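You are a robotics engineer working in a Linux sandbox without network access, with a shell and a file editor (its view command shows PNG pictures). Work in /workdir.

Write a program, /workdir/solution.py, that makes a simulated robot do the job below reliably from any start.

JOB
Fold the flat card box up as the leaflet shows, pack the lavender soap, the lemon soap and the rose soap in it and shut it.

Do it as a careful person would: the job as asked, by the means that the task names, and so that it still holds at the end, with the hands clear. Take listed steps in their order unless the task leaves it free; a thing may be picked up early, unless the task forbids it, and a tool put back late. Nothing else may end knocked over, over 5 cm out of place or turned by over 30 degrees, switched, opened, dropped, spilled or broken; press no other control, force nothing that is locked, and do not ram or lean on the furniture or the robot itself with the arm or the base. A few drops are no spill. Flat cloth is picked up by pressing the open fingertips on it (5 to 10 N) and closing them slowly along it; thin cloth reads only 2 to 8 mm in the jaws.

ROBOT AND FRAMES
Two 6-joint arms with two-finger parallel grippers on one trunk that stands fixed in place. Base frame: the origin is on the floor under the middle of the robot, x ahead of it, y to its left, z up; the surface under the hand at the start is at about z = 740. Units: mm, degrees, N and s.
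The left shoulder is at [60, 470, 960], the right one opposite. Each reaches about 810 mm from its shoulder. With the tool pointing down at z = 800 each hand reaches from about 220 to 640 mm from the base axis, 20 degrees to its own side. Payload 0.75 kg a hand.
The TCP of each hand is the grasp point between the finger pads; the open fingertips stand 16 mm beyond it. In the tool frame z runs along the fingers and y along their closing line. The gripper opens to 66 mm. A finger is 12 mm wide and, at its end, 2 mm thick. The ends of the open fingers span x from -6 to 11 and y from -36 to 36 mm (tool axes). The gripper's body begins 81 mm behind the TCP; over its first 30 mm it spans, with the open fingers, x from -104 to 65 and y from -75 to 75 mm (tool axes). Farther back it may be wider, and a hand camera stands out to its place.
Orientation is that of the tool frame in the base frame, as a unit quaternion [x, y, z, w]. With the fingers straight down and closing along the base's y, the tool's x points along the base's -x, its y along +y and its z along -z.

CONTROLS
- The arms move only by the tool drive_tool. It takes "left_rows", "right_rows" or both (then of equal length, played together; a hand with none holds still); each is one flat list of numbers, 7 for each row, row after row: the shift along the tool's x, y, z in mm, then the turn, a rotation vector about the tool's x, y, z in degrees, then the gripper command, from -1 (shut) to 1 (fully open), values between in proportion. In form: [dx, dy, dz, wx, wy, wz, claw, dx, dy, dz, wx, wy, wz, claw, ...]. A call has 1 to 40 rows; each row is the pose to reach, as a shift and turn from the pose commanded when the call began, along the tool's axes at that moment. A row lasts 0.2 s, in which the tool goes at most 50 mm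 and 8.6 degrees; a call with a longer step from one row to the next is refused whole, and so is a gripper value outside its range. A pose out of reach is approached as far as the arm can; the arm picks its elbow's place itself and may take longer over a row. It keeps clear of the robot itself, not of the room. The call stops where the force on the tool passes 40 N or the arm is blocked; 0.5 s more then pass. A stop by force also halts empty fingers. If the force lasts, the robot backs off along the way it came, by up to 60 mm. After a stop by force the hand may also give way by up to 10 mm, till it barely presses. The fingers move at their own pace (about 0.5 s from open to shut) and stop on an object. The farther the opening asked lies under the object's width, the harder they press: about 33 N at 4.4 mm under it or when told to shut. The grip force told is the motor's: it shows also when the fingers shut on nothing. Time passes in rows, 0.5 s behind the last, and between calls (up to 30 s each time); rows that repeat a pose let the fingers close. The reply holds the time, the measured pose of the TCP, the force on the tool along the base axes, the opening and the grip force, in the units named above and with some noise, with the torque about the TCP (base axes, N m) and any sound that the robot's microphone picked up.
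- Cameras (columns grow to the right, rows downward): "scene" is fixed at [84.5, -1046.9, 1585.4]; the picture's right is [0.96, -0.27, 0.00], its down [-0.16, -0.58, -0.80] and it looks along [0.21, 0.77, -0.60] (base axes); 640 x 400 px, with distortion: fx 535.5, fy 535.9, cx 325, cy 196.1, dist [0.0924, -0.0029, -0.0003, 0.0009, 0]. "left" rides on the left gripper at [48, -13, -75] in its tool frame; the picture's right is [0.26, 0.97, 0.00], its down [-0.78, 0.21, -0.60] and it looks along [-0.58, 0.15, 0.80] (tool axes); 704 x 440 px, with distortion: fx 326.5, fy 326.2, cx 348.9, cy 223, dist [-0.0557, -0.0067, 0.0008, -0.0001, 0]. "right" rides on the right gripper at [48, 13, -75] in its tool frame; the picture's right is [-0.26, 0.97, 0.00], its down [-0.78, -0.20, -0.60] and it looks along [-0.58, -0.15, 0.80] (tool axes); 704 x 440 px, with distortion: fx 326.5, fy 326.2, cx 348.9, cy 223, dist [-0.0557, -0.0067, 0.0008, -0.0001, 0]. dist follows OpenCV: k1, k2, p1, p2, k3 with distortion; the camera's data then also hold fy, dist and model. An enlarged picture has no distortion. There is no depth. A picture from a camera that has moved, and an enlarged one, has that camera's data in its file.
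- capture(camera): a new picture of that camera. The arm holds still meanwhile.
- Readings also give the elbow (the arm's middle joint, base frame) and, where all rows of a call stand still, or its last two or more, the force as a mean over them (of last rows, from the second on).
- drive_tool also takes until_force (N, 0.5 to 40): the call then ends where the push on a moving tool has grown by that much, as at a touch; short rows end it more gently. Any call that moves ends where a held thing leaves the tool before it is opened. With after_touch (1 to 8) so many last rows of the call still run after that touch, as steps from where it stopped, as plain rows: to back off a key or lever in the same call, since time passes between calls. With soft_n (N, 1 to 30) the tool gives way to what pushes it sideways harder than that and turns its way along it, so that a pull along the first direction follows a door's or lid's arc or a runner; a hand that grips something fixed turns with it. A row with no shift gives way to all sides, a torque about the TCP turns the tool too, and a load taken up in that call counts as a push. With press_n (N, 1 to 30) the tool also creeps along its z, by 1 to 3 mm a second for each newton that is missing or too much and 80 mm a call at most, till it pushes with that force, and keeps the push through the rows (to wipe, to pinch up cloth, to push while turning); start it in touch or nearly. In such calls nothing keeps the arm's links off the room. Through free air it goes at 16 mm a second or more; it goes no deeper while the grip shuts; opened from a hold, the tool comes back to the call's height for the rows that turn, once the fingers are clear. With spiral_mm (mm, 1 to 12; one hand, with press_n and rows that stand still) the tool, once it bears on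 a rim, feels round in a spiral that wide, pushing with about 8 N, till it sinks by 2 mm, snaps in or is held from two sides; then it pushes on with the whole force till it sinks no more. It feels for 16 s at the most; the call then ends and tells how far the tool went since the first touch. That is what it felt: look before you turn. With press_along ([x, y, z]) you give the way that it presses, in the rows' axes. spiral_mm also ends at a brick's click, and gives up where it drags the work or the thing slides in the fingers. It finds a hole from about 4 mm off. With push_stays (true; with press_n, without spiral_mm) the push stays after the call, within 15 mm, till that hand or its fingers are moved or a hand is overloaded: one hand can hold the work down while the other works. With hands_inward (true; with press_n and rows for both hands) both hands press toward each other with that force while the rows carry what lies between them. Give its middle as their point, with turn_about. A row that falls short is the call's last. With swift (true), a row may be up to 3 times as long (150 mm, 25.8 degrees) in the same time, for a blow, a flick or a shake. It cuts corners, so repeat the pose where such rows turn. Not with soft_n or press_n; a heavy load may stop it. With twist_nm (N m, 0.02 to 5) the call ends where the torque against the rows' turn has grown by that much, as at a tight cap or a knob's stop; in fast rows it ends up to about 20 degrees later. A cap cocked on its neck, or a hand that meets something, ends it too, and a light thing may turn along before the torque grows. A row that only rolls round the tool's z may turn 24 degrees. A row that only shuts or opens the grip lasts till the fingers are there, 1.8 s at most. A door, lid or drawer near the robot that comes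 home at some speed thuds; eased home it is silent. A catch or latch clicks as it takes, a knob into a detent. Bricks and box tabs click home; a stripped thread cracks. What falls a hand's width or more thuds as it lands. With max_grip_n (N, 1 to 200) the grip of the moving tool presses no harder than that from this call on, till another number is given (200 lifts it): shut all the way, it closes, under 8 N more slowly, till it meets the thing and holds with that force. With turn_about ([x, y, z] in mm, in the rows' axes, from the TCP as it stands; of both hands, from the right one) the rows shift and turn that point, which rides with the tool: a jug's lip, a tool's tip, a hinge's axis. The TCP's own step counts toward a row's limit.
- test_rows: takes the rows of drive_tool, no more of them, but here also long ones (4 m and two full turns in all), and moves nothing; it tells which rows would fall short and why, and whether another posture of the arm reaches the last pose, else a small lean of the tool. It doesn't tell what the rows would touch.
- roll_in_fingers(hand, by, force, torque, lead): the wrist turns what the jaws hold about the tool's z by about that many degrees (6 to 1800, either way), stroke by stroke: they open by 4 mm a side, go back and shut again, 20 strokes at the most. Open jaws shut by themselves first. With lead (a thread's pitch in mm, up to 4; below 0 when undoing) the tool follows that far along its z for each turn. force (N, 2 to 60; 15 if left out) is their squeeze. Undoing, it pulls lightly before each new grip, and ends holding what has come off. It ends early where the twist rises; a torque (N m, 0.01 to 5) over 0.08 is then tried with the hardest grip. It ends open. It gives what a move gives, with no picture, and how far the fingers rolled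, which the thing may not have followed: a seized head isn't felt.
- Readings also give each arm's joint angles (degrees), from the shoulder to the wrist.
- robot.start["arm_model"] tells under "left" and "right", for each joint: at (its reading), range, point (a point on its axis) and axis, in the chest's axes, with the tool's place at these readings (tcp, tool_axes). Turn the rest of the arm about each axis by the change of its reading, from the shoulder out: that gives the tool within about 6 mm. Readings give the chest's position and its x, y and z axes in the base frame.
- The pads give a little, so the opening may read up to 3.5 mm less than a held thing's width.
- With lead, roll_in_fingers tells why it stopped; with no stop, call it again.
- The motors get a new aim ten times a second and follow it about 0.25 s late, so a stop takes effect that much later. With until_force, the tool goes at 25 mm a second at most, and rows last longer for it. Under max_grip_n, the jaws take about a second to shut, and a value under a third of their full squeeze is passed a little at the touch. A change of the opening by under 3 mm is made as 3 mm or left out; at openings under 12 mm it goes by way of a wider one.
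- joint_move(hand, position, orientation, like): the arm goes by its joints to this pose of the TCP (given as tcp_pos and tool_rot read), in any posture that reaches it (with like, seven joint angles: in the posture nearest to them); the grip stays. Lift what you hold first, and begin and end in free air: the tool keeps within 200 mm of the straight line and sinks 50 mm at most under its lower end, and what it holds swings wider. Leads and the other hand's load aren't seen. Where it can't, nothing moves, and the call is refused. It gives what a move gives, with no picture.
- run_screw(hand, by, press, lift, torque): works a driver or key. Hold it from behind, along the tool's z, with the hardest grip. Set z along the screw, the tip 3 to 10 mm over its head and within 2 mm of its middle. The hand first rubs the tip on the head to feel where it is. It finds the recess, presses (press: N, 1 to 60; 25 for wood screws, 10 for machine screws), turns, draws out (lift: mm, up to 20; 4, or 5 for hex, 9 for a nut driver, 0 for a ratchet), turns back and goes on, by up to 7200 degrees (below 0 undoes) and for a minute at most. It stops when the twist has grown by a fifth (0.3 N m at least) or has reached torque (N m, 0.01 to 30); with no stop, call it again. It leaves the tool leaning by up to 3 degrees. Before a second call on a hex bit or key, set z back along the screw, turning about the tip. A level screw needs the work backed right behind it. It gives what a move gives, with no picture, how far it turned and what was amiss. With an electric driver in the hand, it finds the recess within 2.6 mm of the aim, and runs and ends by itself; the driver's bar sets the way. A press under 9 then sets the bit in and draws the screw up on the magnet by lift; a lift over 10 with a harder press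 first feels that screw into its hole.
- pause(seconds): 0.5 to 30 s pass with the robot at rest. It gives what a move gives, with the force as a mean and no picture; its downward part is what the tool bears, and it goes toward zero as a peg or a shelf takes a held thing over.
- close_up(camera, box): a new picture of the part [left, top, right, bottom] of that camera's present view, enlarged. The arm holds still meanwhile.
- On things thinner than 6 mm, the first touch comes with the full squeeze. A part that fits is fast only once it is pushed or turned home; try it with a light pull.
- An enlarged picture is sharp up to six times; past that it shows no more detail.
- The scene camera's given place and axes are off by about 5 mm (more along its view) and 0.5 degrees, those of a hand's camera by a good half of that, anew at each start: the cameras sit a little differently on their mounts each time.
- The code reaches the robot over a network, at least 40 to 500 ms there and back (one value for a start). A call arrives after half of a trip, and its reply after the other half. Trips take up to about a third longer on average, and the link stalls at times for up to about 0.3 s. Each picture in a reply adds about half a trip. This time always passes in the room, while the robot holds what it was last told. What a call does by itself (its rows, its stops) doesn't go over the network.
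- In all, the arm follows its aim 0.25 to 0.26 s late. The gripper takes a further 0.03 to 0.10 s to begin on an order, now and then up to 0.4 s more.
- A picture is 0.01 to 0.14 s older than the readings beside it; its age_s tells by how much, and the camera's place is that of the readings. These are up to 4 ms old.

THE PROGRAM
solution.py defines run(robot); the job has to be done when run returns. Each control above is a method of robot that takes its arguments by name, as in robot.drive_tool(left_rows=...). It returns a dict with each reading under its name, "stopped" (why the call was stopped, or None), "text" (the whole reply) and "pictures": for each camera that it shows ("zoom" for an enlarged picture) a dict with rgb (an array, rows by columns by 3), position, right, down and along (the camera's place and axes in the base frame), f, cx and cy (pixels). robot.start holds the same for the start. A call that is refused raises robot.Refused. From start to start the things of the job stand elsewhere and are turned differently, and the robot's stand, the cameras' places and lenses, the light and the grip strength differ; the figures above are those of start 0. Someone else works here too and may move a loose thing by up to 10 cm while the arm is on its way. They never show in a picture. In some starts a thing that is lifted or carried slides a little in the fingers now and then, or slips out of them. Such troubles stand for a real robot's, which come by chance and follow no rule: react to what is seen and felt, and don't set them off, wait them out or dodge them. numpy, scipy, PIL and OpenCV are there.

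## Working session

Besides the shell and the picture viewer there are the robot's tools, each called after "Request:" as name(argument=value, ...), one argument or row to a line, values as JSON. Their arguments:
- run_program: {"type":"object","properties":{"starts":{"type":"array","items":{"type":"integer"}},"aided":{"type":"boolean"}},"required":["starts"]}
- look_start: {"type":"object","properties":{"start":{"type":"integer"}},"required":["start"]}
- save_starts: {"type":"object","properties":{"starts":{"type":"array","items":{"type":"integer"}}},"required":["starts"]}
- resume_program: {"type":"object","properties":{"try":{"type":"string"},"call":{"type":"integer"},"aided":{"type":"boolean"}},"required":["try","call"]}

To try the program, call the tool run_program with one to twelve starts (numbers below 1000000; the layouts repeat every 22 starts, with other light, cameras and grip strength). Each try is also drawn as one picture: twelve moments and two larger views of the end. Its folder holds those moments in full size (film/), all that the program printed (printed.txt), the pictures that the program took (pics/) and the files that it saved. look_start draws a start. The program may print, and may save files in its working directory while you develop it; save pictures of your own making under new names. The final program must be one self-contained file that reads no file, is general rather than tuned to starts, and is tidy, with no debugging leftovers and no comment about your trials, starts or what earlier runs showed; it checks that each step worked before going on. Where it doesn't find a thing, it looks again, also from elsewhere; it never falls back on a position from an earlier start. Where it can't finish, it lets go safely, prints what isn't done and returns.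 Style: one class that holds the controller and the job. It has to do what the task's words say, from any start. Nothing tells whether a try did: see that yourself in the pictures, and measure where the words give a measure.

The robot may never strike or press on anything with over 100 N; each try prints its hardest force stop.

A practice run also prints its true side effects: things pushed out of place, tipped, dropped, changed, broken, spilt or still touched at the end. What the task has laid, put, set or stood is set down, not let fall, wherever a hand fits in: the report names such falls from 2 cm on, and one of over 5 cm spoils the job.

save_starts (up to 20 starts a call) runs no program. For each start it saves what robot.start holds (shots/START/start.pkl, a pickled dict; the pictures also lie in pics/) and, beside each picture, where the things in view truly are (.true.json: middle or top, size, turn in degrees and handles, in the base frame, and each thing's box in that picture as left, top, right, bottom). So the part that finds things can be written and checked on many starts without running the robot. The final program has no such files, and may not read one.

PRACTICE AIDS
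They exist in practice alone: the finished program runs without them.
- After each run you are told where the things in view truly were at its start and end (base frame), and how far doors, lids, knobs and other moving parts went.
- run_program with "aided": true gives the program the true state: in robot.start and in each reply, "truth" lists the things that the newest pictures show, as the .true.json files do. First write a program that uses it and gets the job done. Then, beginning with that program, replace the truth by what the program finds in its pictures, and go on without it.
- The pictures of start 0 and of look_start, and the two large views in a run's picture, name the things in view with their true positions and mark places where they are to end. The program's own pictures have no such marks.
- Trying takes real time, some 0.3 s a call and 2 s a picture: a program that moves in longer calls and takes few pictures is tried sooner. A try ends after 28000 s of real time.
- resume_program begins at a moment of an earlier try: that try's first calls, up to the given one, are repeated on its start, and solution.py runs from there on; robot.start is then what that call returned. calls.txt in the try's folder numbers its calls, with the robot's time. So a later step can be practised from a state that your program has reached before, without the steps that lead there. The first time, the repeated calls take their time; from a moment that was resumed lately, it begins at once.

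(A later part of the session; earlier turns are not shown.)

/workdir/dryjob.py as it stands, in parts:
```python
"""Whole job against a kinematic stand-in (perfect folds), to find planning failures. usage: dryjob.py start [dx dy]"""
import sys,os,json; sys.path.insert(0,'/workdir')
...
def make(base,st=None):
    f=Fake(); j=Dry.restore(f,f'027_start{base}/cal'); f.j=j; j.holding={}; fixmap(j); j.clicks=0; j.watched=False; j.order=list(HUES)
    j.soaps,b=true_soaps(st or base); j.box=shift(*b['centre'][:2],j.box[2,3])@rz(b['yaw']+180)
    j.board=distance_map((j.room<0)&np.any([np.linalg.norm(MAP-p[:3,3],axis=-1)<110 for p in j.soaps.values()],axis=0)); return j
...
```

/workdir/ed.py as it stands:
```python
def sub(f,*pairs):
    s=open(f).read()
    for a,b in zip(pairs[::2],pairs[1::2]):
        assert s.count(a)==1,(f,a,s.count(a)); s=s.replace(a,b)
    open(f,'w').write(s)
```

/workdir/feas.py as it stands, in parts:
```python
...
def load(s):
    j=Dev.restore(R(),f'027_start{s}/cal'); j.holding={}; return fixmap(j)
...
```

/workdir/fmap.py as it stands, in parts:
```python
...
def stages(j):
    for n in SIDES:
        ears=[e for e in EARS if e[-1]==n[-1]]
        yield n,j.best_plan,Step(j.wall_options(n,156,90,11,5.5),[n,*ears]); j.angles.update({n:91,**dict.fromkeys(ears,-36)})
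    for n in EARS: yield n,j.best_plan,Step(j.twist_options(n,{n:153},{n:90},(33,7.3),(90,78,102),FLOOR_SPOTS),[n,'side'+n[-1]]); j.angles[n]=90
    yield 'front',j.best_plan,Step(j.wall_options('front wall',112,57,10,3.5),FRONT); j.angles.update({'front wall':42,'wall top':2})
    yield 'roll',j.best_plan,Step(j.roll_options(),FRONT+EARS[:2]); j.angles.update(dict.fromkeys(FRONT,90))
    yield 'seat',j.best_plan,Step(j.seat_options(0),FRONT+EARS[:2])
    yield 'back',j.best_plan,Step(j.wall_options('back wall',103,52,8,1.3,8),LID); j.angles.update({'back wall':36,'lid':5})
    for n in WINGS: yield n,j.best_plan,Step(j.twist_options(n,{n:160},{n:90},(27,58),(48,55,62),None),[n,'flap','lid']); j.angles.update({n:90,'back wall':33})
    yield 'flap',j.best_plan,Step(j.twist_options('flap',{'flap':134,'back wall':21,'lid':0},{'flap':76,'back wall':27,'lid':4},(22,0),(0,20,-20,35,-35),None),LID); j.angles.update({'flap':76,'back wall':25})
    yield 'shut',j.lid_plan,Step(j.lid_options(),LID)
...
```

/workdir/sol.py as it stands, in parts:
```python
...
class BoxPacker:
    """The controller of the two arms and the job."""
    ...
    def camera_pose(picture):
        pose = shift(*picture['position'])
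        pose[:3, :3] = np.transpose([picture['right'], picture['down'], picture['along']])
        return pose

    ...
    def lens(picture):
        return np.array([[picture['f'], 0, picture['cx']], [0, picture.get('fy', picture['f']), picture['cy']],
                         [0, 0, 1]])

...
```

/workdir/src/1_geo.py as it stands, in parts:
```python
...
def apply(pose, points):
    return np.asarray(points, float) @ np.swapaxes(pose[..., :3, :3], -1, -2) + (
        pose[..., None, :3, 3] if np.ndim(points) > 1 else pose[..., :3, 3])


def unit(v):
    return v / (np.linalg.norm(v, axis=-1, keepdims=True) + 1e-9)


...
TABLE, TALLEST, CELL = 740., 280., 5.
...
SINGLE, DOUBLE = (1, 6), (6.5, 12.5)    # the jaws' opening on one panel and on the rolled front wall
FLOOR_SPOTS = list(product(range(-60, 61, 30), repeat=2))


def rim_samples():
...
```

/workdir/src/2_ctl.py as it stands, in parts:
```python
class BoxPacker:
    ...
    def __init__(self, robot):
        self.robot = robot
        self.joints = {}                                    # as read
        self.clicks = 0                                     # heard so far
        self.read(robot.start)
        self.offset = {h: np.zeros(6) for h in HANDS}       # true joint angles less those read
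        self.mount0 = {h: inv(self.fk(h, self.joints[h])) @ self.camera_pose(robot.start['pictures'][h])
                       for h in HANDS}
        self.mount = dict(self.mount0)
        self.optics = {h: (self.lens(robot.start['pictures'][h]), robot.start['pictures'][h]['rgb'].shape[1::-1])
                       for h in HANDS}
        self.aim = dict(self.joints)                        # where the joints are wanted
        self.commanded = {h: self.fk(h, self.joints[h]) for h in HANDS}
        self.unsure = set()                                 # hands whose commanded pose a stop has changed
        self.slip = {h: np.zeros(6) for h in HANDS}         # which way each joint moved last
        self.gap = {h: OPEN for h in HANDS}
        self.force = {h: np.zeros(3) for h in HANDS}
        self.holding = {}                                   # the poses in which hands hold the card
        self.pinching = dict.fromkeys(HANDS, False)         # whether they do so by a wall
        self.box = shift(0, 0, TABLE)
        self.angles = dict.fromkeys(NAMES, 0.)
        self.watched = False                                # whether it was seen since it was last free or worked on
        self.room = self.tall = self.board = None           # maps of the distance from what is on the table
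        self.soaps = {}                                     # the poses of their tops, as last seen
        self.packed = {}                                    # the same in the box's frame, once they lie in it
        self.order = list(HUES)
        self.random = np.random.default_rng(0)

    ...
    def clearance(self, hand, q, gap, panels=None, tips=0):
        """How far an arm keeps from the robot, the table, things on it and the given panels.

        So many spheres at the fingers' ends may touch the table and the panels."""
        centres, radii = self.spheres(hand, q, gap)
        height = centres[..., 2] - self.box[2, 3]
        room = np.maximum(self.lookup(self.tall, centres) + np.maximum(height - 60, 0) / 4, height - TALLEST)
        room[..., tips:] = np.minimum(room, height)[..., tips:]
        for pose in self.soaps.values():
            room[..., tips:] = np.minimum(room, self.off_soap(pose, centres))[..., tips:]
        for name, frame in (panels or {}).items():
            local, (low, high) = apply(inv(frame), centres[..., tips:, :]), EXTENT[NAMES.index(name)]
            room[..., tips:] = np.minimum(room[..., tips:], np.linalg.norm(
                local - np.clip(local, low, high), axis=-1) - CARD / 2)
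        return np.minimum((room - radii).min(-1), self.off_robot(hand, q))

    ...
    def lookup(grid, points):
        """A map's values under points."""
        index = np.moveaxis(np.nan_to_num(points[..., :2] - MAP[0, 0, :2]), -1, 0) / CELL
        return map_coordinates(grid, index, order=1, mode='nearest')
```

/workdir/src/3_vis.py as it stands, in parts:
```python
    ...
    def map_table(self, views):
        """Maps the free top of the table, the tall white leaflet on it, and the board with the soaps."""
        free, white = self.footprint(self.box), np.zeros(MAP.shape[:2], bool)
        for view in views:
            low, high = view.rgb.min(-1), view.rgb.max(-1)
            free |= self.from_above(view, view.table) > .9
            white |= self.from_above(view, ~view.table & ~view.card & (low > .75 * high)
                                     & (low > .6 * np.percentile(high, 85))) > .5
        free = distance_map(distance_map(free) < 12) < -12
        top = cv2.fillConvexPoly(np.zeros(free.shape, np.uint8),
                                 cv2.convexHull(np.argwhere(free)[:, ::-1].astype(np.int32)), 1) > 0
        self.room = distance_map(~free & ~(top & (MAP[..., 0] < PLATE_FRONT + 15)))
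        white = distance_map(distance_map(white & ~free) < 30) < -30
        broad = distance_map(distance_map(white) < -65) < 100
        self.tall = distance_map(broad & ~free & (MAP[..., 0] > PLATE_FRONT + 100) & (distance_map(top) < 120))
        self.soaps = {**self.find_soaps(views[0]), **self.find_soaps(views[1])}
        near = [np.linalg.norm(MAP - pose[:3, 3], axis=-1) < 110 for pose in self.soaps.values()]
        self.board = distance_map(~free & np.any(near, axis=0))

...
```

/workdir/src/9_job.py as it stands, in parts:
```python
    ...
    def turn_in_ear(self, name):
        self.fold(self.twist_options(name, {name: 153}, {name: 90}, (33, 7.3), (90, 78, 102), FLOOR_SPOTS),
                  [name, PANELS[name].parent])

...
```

View /workdir/v/s.png

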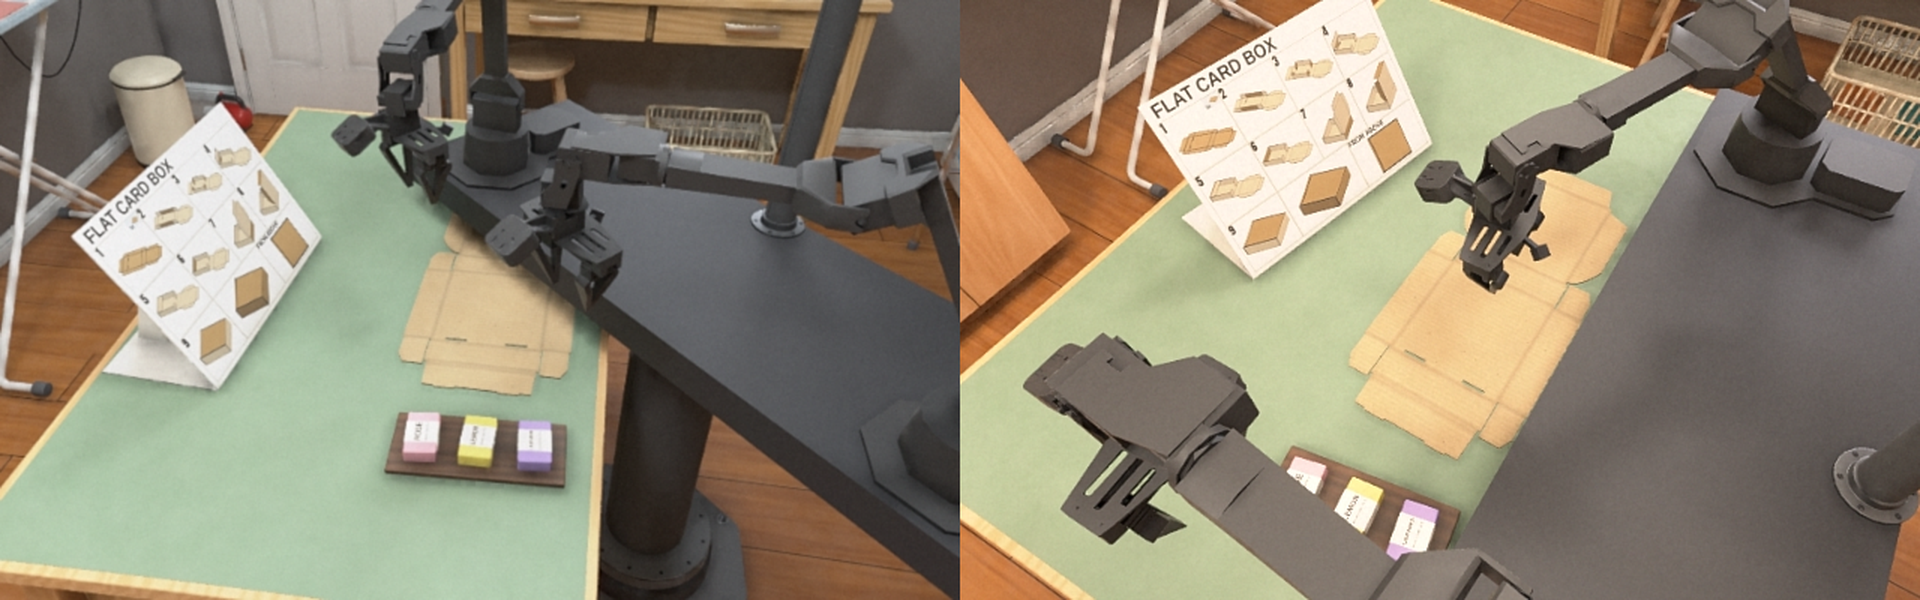

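```bash
cd /workdir; export OMP_NUM_THREADS=1; python3 - <<'EOF'
from sol import *
import pickle
for s,pts in ((4,[(120,69,1005),(196,185,740),(314,97,740),(148,144,740)]),(6,[(48,158,1005),(149,68,1005),(145,259,740),(214,158,740),(68,248,740)])):
    p=pickle.load(open(f'shots/{s}/start.pkl','rb'))['pictures']['scene']; C=BoxPacker.camera_pose(p); K=BoxPacker.lens(p)
    for u,v,z in pts:
        x=cv2.undistortPoints(np.array([[[u,v]]],float),K,np.array(p['dist']))[0,0]; d=C[:3,:3]@np.r_[x,1]; print(s,(C[:3,3]+d*(z-C[2,3])/d[2]).round())
EOF
```

```text
4 [ 820.   66. 1005.]
4 [676.  99. 740.]
4 [ 588. -304.  740.]
4 [862.  61. 740.]
6 [ 830. -412. 1005.]
6 [ 505. -693. 1005.]
6 [ 729. -306.  740.]
6 [ 411. -584.  740.]
6 [ 858. -447.  740.]
```

```bash
cd /workdir; export OMP_NUM_THREADS=1 OPENBLAS_NUM_THREADS=1; python3 - <<'EOF'
from ed import sub
sub('src/2_ctl.py',
"""        room = np.maximum(self.lookup(self.tall, centres) + np.maximum(height - 60, 0) / 4, height - TALLEST)
""","""        room = np.max([self.lookup(self.tall, centres), self.lookup(self.tall, centres - height[..., None] * self.lean),
                       height - TALLEST], axis=0)
""",
"""        self.soaps = {}                                     # the poses""","""        self.lean = np.zeros(3)                             # how far the leaflet recedes for each mm of height
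        self.soaps = {}                                     # the poses""")
sub('src/3_vis.py',
"""        self.soaps = {**self.find""","""        ahead, behind = self.lookup(self.tall, apply(self.box, [0, -85, 0]) + np.multiply.outer([100, -100], np.eye(2, 3)))
        self.lean = .47 * np.r_[unit(behind - ahead), 0]
        self.soaps = {**self.find""")
sub('src/1_geo.py',"FLOOR_SPOTS = list(product(range(-60, 61, 30), repeat=2))\n",
"FLOOR_SPOTS = list(product(range(-60, 61, 30), repeat=2))\nFLAT_SPOTS = FLOOR_SPOTS + list(product(range(-60, 61, 30), (-120, 120, 165)))\n")
sub('src/9_job.py',"(90, 78, 102), FLOOR_SPOTS)","(90, 78, 102), FLAT_SPOTS)")
sub('fmap.py',"(90,78,102),FLOOR_SPOTS)","(90,78,102),FLAT_SPOTS)")
sub('dryjob.py',"    j.soaps,b=true","    a,b=j.lookup(j.tall,apply(j.box,[0,-85,0])+np.multiply.outer([100,-100],np.eye(2,3))); j.lean=.47*np.r_[unit(b-a),0]\n    j.soaps,b=true")
EOF
./build.sh; timeout 250 python3 fmap.py "(6,)" "front ear+,front ear-,back ear+,back ear-,wing+" "range(400,279,-20),range(-80,-241,-20),(-33,-21,-9,3,9,15,21,27)"; timeout 300 python3 fmap.py "(4,)" "side-,front ear+,front ear-,back ear-" "range(430,329,-20),range(60,-101,-20),(-36,-24,-12,0,12,24,36)"
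```

```text
y [-80, -100, -120, -140, -160, -180, -200, -220, -240] yaws (-33, -21, -9, 3, 9, 15, 21, 27)
(6,) front ear+ 1s
 400 # # # # # # # . . | # # # # # # # # . | # # # # # # # # # | # # # # # # # # # | # # # # # # # # # | # # # # # # # # # | # # # # # # # # # | # # # # # # # # #
 380 # # # # # # # . . | # # # # # # # # . | # # # # # # # . # | # # # # # # # # # | # # # # # # # # # | # # # # # # # # # | # # # # # # # # # | # # # # # # # # #
 360 # # # # # # . . . | # # # # # # # . . | # # # # # # # . # | # # # # # # # # # | # # # # # # # # # | # # # # # # # # # | # # # # # # # # # | # # # # # # # # #
 340 # # # # # # # # # | # # # # # # # # # | # # # # # # . . . | # # # # # 7 9 # # | # # # # 9 9 # # # | # # # # 5 4 # # # | # # # # # # # # # | # # # # # # # # #
 320 # # # # # # # # # | # # # # # # # # # | # # # # # # # # # | # # # # # 3 7 9 # | # # # # # # # # # | # # # # # # # # # | # # # # # # # # # | # # # # # # # # #
 300 # # # # # # # # # | # # # # # # # # # | # # # # # # # # # | # # # # # # # # # | # # # # # # # # # | # # # # # # # # # | # # # # # # # # # | # # # # # # # # #
 280 # # # # # # # # # | # # # # # # # # # | # # # # # # # # # | # # # # # # # # # | # # # # # # # # # | # # # # # # # # # | # # # # # # # # # | # # # # # # # # #
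(6,) front ear- 1s
 400 # # # # # # # . . | # # # # # # # # . | # # # # # # # # # | # # # # # # # # # | # # # # # # # # # | # # # # # # # # # | # # # # # # # # # | # # # # # # # # #
 380 # # # # # # # . . | # # # # # # # # . | # # # # # # # 7 # | # # # # # # # # # | # # # # # # # # # | # # # # # # # # # | # # # # # # # # # | # # # # # # # # #
 360 # # # # # # . . . | # # # # # # # 4 . | # # # # # # # 9 # | # # # # # # # # # | # # # # # # # # # | # # # # 0 # # # # | # # # # # # # # # | # # # . # # # # #
 340 # # # # # # # # # | # # # # # # # # # | # # # # # # 9 9 9 | # # # # # . . # # | # # # # . . # # # | # # # # . . # # # | # # # # # # # # # | # # # # # # # # #
 320 # # # # # # # # # | # # # # # # # # # | # # # # # # # # # | # # # # # . . . # | # # # # # # # # # | # # # # # # # # # | # # # # # # # # # | # # # # # # # # #
 300 # # # # # # # # # | # # # # # # # # # | # # # # # # # # # | # # # # # # # # # | # # # # # # # # # | # # # # # # # # # | # # # # # # # # # | # # # # # # # # #
 280 # # # # # # # # # | # # # # # # # # # | # # # # # # # # # | # # # # # # # # # | # # # # # # # # # | # # # # # # # # # | # # # # # # # # # | # # # # # # # # #
(6,) back ear+ 5s
 400 # # # # # # # 9 9 | # # # # # # # # 9 | # # # # # # # # # | # # # # # # # # # | # # # # # # # # # | # # # # # # # # # | # # # # # # # # # | # # # # # # # # #
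 380 # # # # # # # 9 9 | # # # # # # # # 9 | # # # # # # # 9 # | # # # # # # # # # | # # # # # # # # # | # # # # # # # # # | # # # # # # # # # | # # # # # # # # #
 360 # # # # # # 9 9 9 | # # # # # # # 9 9 | # # # # # # # 9 # | # # # # # # # # # | # # # # # # # # # | # # # # 9 # # # # | # # # # # # # # # | # # # 9 # # # # #
 340 # # # # # # # # # | # # # # # # # # # | # # # # # # 9 9 9 | # # # # # 9 9 # # | # # # # 9 9 # # # | # # # # 9 9 # # # | # # # # 8 # # # # | # # # # 9 # # # #
 320 # # # # # # # # # | # # # # # # # # # | # # # # # # # # # | # # # # # 9 9 9 # | # # # # # 9 # # # | # # # # # 9 # # # | # # # # # 8 # # # | # # # # # # # # #
 300 # # # # # # # # # | # # # # # # # # # | # # # # # # # # # | # # # # # # 9 9 9 | # # # # # # 9 # # | # # # # # # 8 # # | # # # # # # # # # | # # # # # # # # #
 280 # # # # # # # # # | # # # # # # # # # | # # # # # # # # # | # # # # # # # # # | # # # # # # # # # | # # # # # # # # # | # # # # # # # # # | # # # # # # # # #
(6,) back ear- 2s
 400 # # # # # # # 9 7 | # # # # # # # # . | # # # # # # # # # | # # # # # # # # # | # # # # # # # # # | # # # # # # # # # | # # # # # # # # # | # # # # # # # # #
 380 # # # # # # # 8 6 | # # # # # # # # . | # # # # # # # 1 # | # # # # # # # # # | # # # # # # # # # | # # # # # # # # # | # # # # # # # # # | # # # # # # # # #
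 360 # # # # # # . . . | # # # # # # # . . | # # # # # # # . # | # # # # # # # # # | # # # # # # # # # | # # # # 9 # # # # | # # # # # # # # # | # # # 9 # # # # #
 340 # # # # # # # # # | # # # # # # # # # | # # # # # # . . . | # # # # # 4 5 # # | # # # # 9 9 # # # | # # # # 9 9 # # # | # # # # 8 # # # # | # # # # 9 # # # #
 320 # # # # # # # # # | # # # # # # # # # | # # # # # # # # # | # # # # # . . . # | # # # # # 1 # # # | # # # # # 8 # # # | # # # # # 8 # # # | # # # # # # # # #
 300 # # # # # # # # # | # # # # # # # # # | # # # # # # # # # | # # # # # # . . . | # # # # # # . # # | # # # # # # . # # | # # # # # # # # # | # # # # # # # # #
 280 # # # # # # # # # | # # # # # # # # # | # # # # # # # # # | # # # # # # # # # | # # # # # # # # # | # # # # # # # # # | # # # # # # # # # | # # # # # # # # #
(6,) wing+ 3s
 400 # 9 9 9 0 . 1 1 . | # # 4 8 9 7 1 . . | # # # . . . . . . | # # # . . . . . # | # # # . . . . . # | # # # . . . . # # | # # # . . . . # # | # # . . . . # # #
 380 # # # # # # # # # | # # 4 8 9 9 5 1 . | # # 9 . . . . . . | # # . . . . . . # | # # . . . . . . # | # # . . . . . . # | # # . . . . . . # | # . . . . . . # #
 360 # # # # # # # # # | # # # # # # # # # | # 9 9 7 . . . . . | # 9 9 . . . . . . | # . . . . . . . # | # . . . . . . . . | # . . . . . . . # | . . . . . . . . #
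 340 # # # # # # # # # | # # # # # # # # # | 9 9 9 9 4 . . . . | # 9 9 9 . . . . . | 7 5 4 2 . . . . . | . . . . . . . . . | . . . . . . . . . | . . . . . . . . .
 320 # # # # # # # # # | # # # # # # # # # | # # # # # # # # # | 9 9 9 9 9 . . . . | 9 9 9 7 4 . . . . | . . . . . . . . . | . . . . . . . . . | . . . . . . . . .
 300 # # # # # # # # # | # # # # # # # # # | # # # # # # # # # | # 9 9 9 9 0 . . . | # 9 9 9 9 0 . . . | # 4 2 1 . . . . . | . . . . . . . . . | # # # # # # # # #
 280 # # # # # # # # # | # # # # # # # # # | # # # # # # # # # | # # # # # # # # # | # # # # # # # # # | # # # # # # # # # | # # # # # # # # # | # # # # # # # # #
y [60, 40, 20, 0, -20, -40, -60, -80, -100] yaws (-36, -24, -12, 0, 12, 24, 36)
(4,) side- 113s
 430 9 9 9 9 9 9 9 9 9 | 9 9 9 9 9 9 9 9 9 | 9 9 9 9 9 9 9 9 9 | 9 9 9 9 9 9 9 9 9 | # # # # # # # # # | # # # # # # # # # | # # # # # # # # #
 410 # # # # # # # # # | 9 9 9 9 9 9 9 9 9 | 9 9 9 9 9 9 9 9 9 | 9 9 9 9 9 9 8 9 9 | 9 9 9 9 9 # # 8 7 | # # # # # # # # # | # # # # # # # # #
 390 # # # # # # # # # | 9 9 9 9 9 9 9 9 9 | 8 8 8 8 8 8 8 8 8 | . . . . . . . . . | 9 8 9 9 9 9 9 8 5 | # # # # # # # # # | # # # # # # # # #
 370 # # # # # # # # # | # # # # # # # # # | . . . . . . . . . | . . . . . . . . . | . . . . . . . . . | 9 9 9 9 # # # # # | # # # # # # # # #
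 350 # # # # # # # # # | # # # # # # # # # | . . . . . . . . . | . . . . . . . . . | . . . . . . . . . | 3 3 3 3 3 3 3 3 3 | # # # # # # # # #
 330 # # # # # # # # # | # # # # # # # # # | # # # # # . . . . | . . . . . . . . . | . . . . . . . . . | # # # # # # # # # | # # # # # # # # #
(4,) front ear+ 12s
 430 . . . . . . . . . | . . . . . . . . . | 9 . . . . . . . . | 9 9 9 . . . . . . | # # # # # # # # # | # # # # # # # # # | # # # # # # # # #
 410 # # # # # # # # # | . . . . . . . . . | 9 9 3 . . . . . . | 9 9 9 9 . . . . . | 9 9 9 9 9 # # . . | # # # # # # # # # | # # # # # # # # #
 390 # # # # # # # # # | 9 . . . . . . . . | 9 9 9 9 . . . . . | 9 9 9 9 9 . . . . | 9 9 9 9 9 9 9 . . | # # # # # # # # # | # # # # # # # # #
 370 # # # # # # # # # | # # # # # # # # # | 9 9 9 9 9 . . . . | 9 9 9 9 9 9 . . . | 9 9 9 9 9 9 9 9 . | 9 9 9 9 # # # # # | # # # # # # # # #
 350 # # # # # # # # # | # # # # # # # # # | 9 9 9 9 9 9 . . . | 9 9 9 9 9 9 9 . . | 9 9 9 9 9 9 9 9 4 | # # # # # # # # # | # # # # # # # # #
 330 # # # # # # # # # | # # # # # # # # # | # # # # # 9 2 . . | 9 9 9 9 9 9 9 9 . | # # # # # # # # # | # # # # # # # # # | # # # # # # # # #
(4,) front ear- 16s
 430 9 9 9 9 9 9 9 9 9 | 9 9 9 9 9 9 9 9 9 | 9 9 9 9 9 9 9 9 9 | 4 . . . . . 9 9 9 | # # # # # # # # # | # # # # # # # # # | # # # # # # # # #
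 410 # # # # # # # # # | 9 9 9 9 9 9 9 9 9 | 9 9 9 9 9 9 9 9 9 | . . . . . 9 9 9 9 | . . . 0 9 # # 9 9 | # # # # # # # # # | # # # # # # # # #
 390 # # # # # # # # # | 9 9 9 9 9 9 9 9 9 | 9 9 9 9 9 9 9 9 9 | . . . . . 9 9 9 9 | . . 3 9 9 9 9 9 9 | # # # # # # # # # | # # # # # # # # #
 370 # # # # # # # # # | # # # # # # # # # | 9 9 9 9 9 8 9 9 9 | . . . . 9 9 9 9 9 | 2 6 9 9 9 9 9 9 9 | 5 5 5 5 # # # # # | # # # # # # # # #
 350 # # # # # # # # # | # # # # # # # # # | 9 9 9 9 6 9 9 9 9 | . . . . 9 9 9 9 9 | . . . . . . . . . | # # # # # # # # # | # # # # # # # # #
 330 # # # # # # # # # | # # # # # # # # # | # # # # # 9 9 9 9 | . . . . . . . . . | # # # # # # # # # | # # # # # # # # # | # # # # # # # # #
(4,) back ear- 15s
 430 9 9 9 9 9 9 9 9 9 | 9 9 9 9 9 9 9 9 9 | 9 9 9 . . . . . . | 9 . . . . . 5 9 9 | # # # # # # # # # | # # # # # # # # # | # # # # # # # # #
 410 # # # # # # # # # | 9 9 9 9 9 9 9 9 9 | 9 8 9 0 . . . . . | 9 9 . . . . . 5 9 | 9 9 9 9 9 # # 9 9 | # # # # # # # # # | # # # # # # # # #
 390 # # # # # # # # # | 9 9 9 9 9 9 9 9 9 | 9 9 9 9 3 . . . . | 9 8 . . . . . . 5 | 9 9 9 9 9 9 9 9 9 | # # # # # # # # # | # # # # # # # # #
 370 # # # # # # # # # | # # # # # # # # # | 9 9 9 9 9 6 2 . . | 6 9 9 . . . . . . | 9 8 9 9 9 9 9 9 9 | 9 9 9 9 # # # # # | # # # # # # # # #
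 350 # # # # # # # # # | # # # # # # # # # | . . . . . . . . . | 9 9 9 . . . . . . | 9 8 6 9 9 9 9 9 9 | 9 9 9 9 9 9 9 9 9 | # # # # # # # # #
 330 # # # # # # # # # | # # # # # # # # # | # # # # # . . . . | . . . . . . . . . | 9 9 . 4 6 6 8 9 9 | # 9 9 9 9 9 9 9 9 | # # # # # # # # #
```

```bash
cd /workdir; export OMP_NUM_THREADS=1 OPENBLAS_NUM_THREADS=1; python3 -c "
import pickle
s=pickle.load(open('shots/1/start.pkl','rb'))
m=s['arm_model']['right']
print([(j['range']) for j in (m['joints'] if 'joints' in m else m.values()) if isinstance(j,dict) and 'range' in j])"; grep -n "room\b" src/3_vis.py src/4_plan.py src/6_move.py src/7_pack.py | grep "self.room"
```

```text
[]
src/3_vis.py:220:        self.room = distance_map(~free & ~(top & (MAP[..., 0] < PLATE_FRONT + 15)))
src/4_plan.py:20:        beside = np.where(points[:, 2] < box[2, 3] + 40, self.lookup(self.room, points), self.lookup(self.tall, points))
src/7_pack.py:35:                        & (self.lookup(self.tall, points) > 0) & (self.lookup(self.room, points) > -70)]
```

```bash
cd /workdir; python3 -c "
import pickle
s=pickle.load(open('shots/1/start.pkl','rb'))
print(str(s['arm_model']['right'])[:900])"
```

```text
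{'at': [33.39, 14.42, 0.0, 86.69, 0.04, 80.14, 33.11], 'range': [[-175.0, 175.0], [-104.0, 70.0], [0.0, 0.0], [2.0, 178.0], [-175.0, 175.0], [-105.0, 126.0], [-175.0, 175.0]], 'point': [[60.0, -470.0, -48.1], [60.0, -470.0, 0.0], [60.0, -470.0, 0.0], [170.5, -397.1, 275.7], [334.4, -289.1, 237.2], [416.3, -235.1, 217.9], [414.4, -236.3, 113.2]], 'axis': [[0.0, 0.0, 1.0], [-0.5504, 0.8349, 0.0], [0.0, 0.0, 0.0], [-0.5504, 0.8349, 0.0], [0.8193, 0.5401, -0.1927], [-0.5503, 0.835, 0.0006], [-0.0185, -0.0115, -0.9998]], 'slides': [False, False, False, False, False, False, False], 'tcp': [412.7, -237.4, 18.2], 'tool_axes': [[-0.9998, -0.004, 0.0177], [-0.0042, 0.9999, -0.0114], [-0.0177, -0.0115, -0.9998]]}
```

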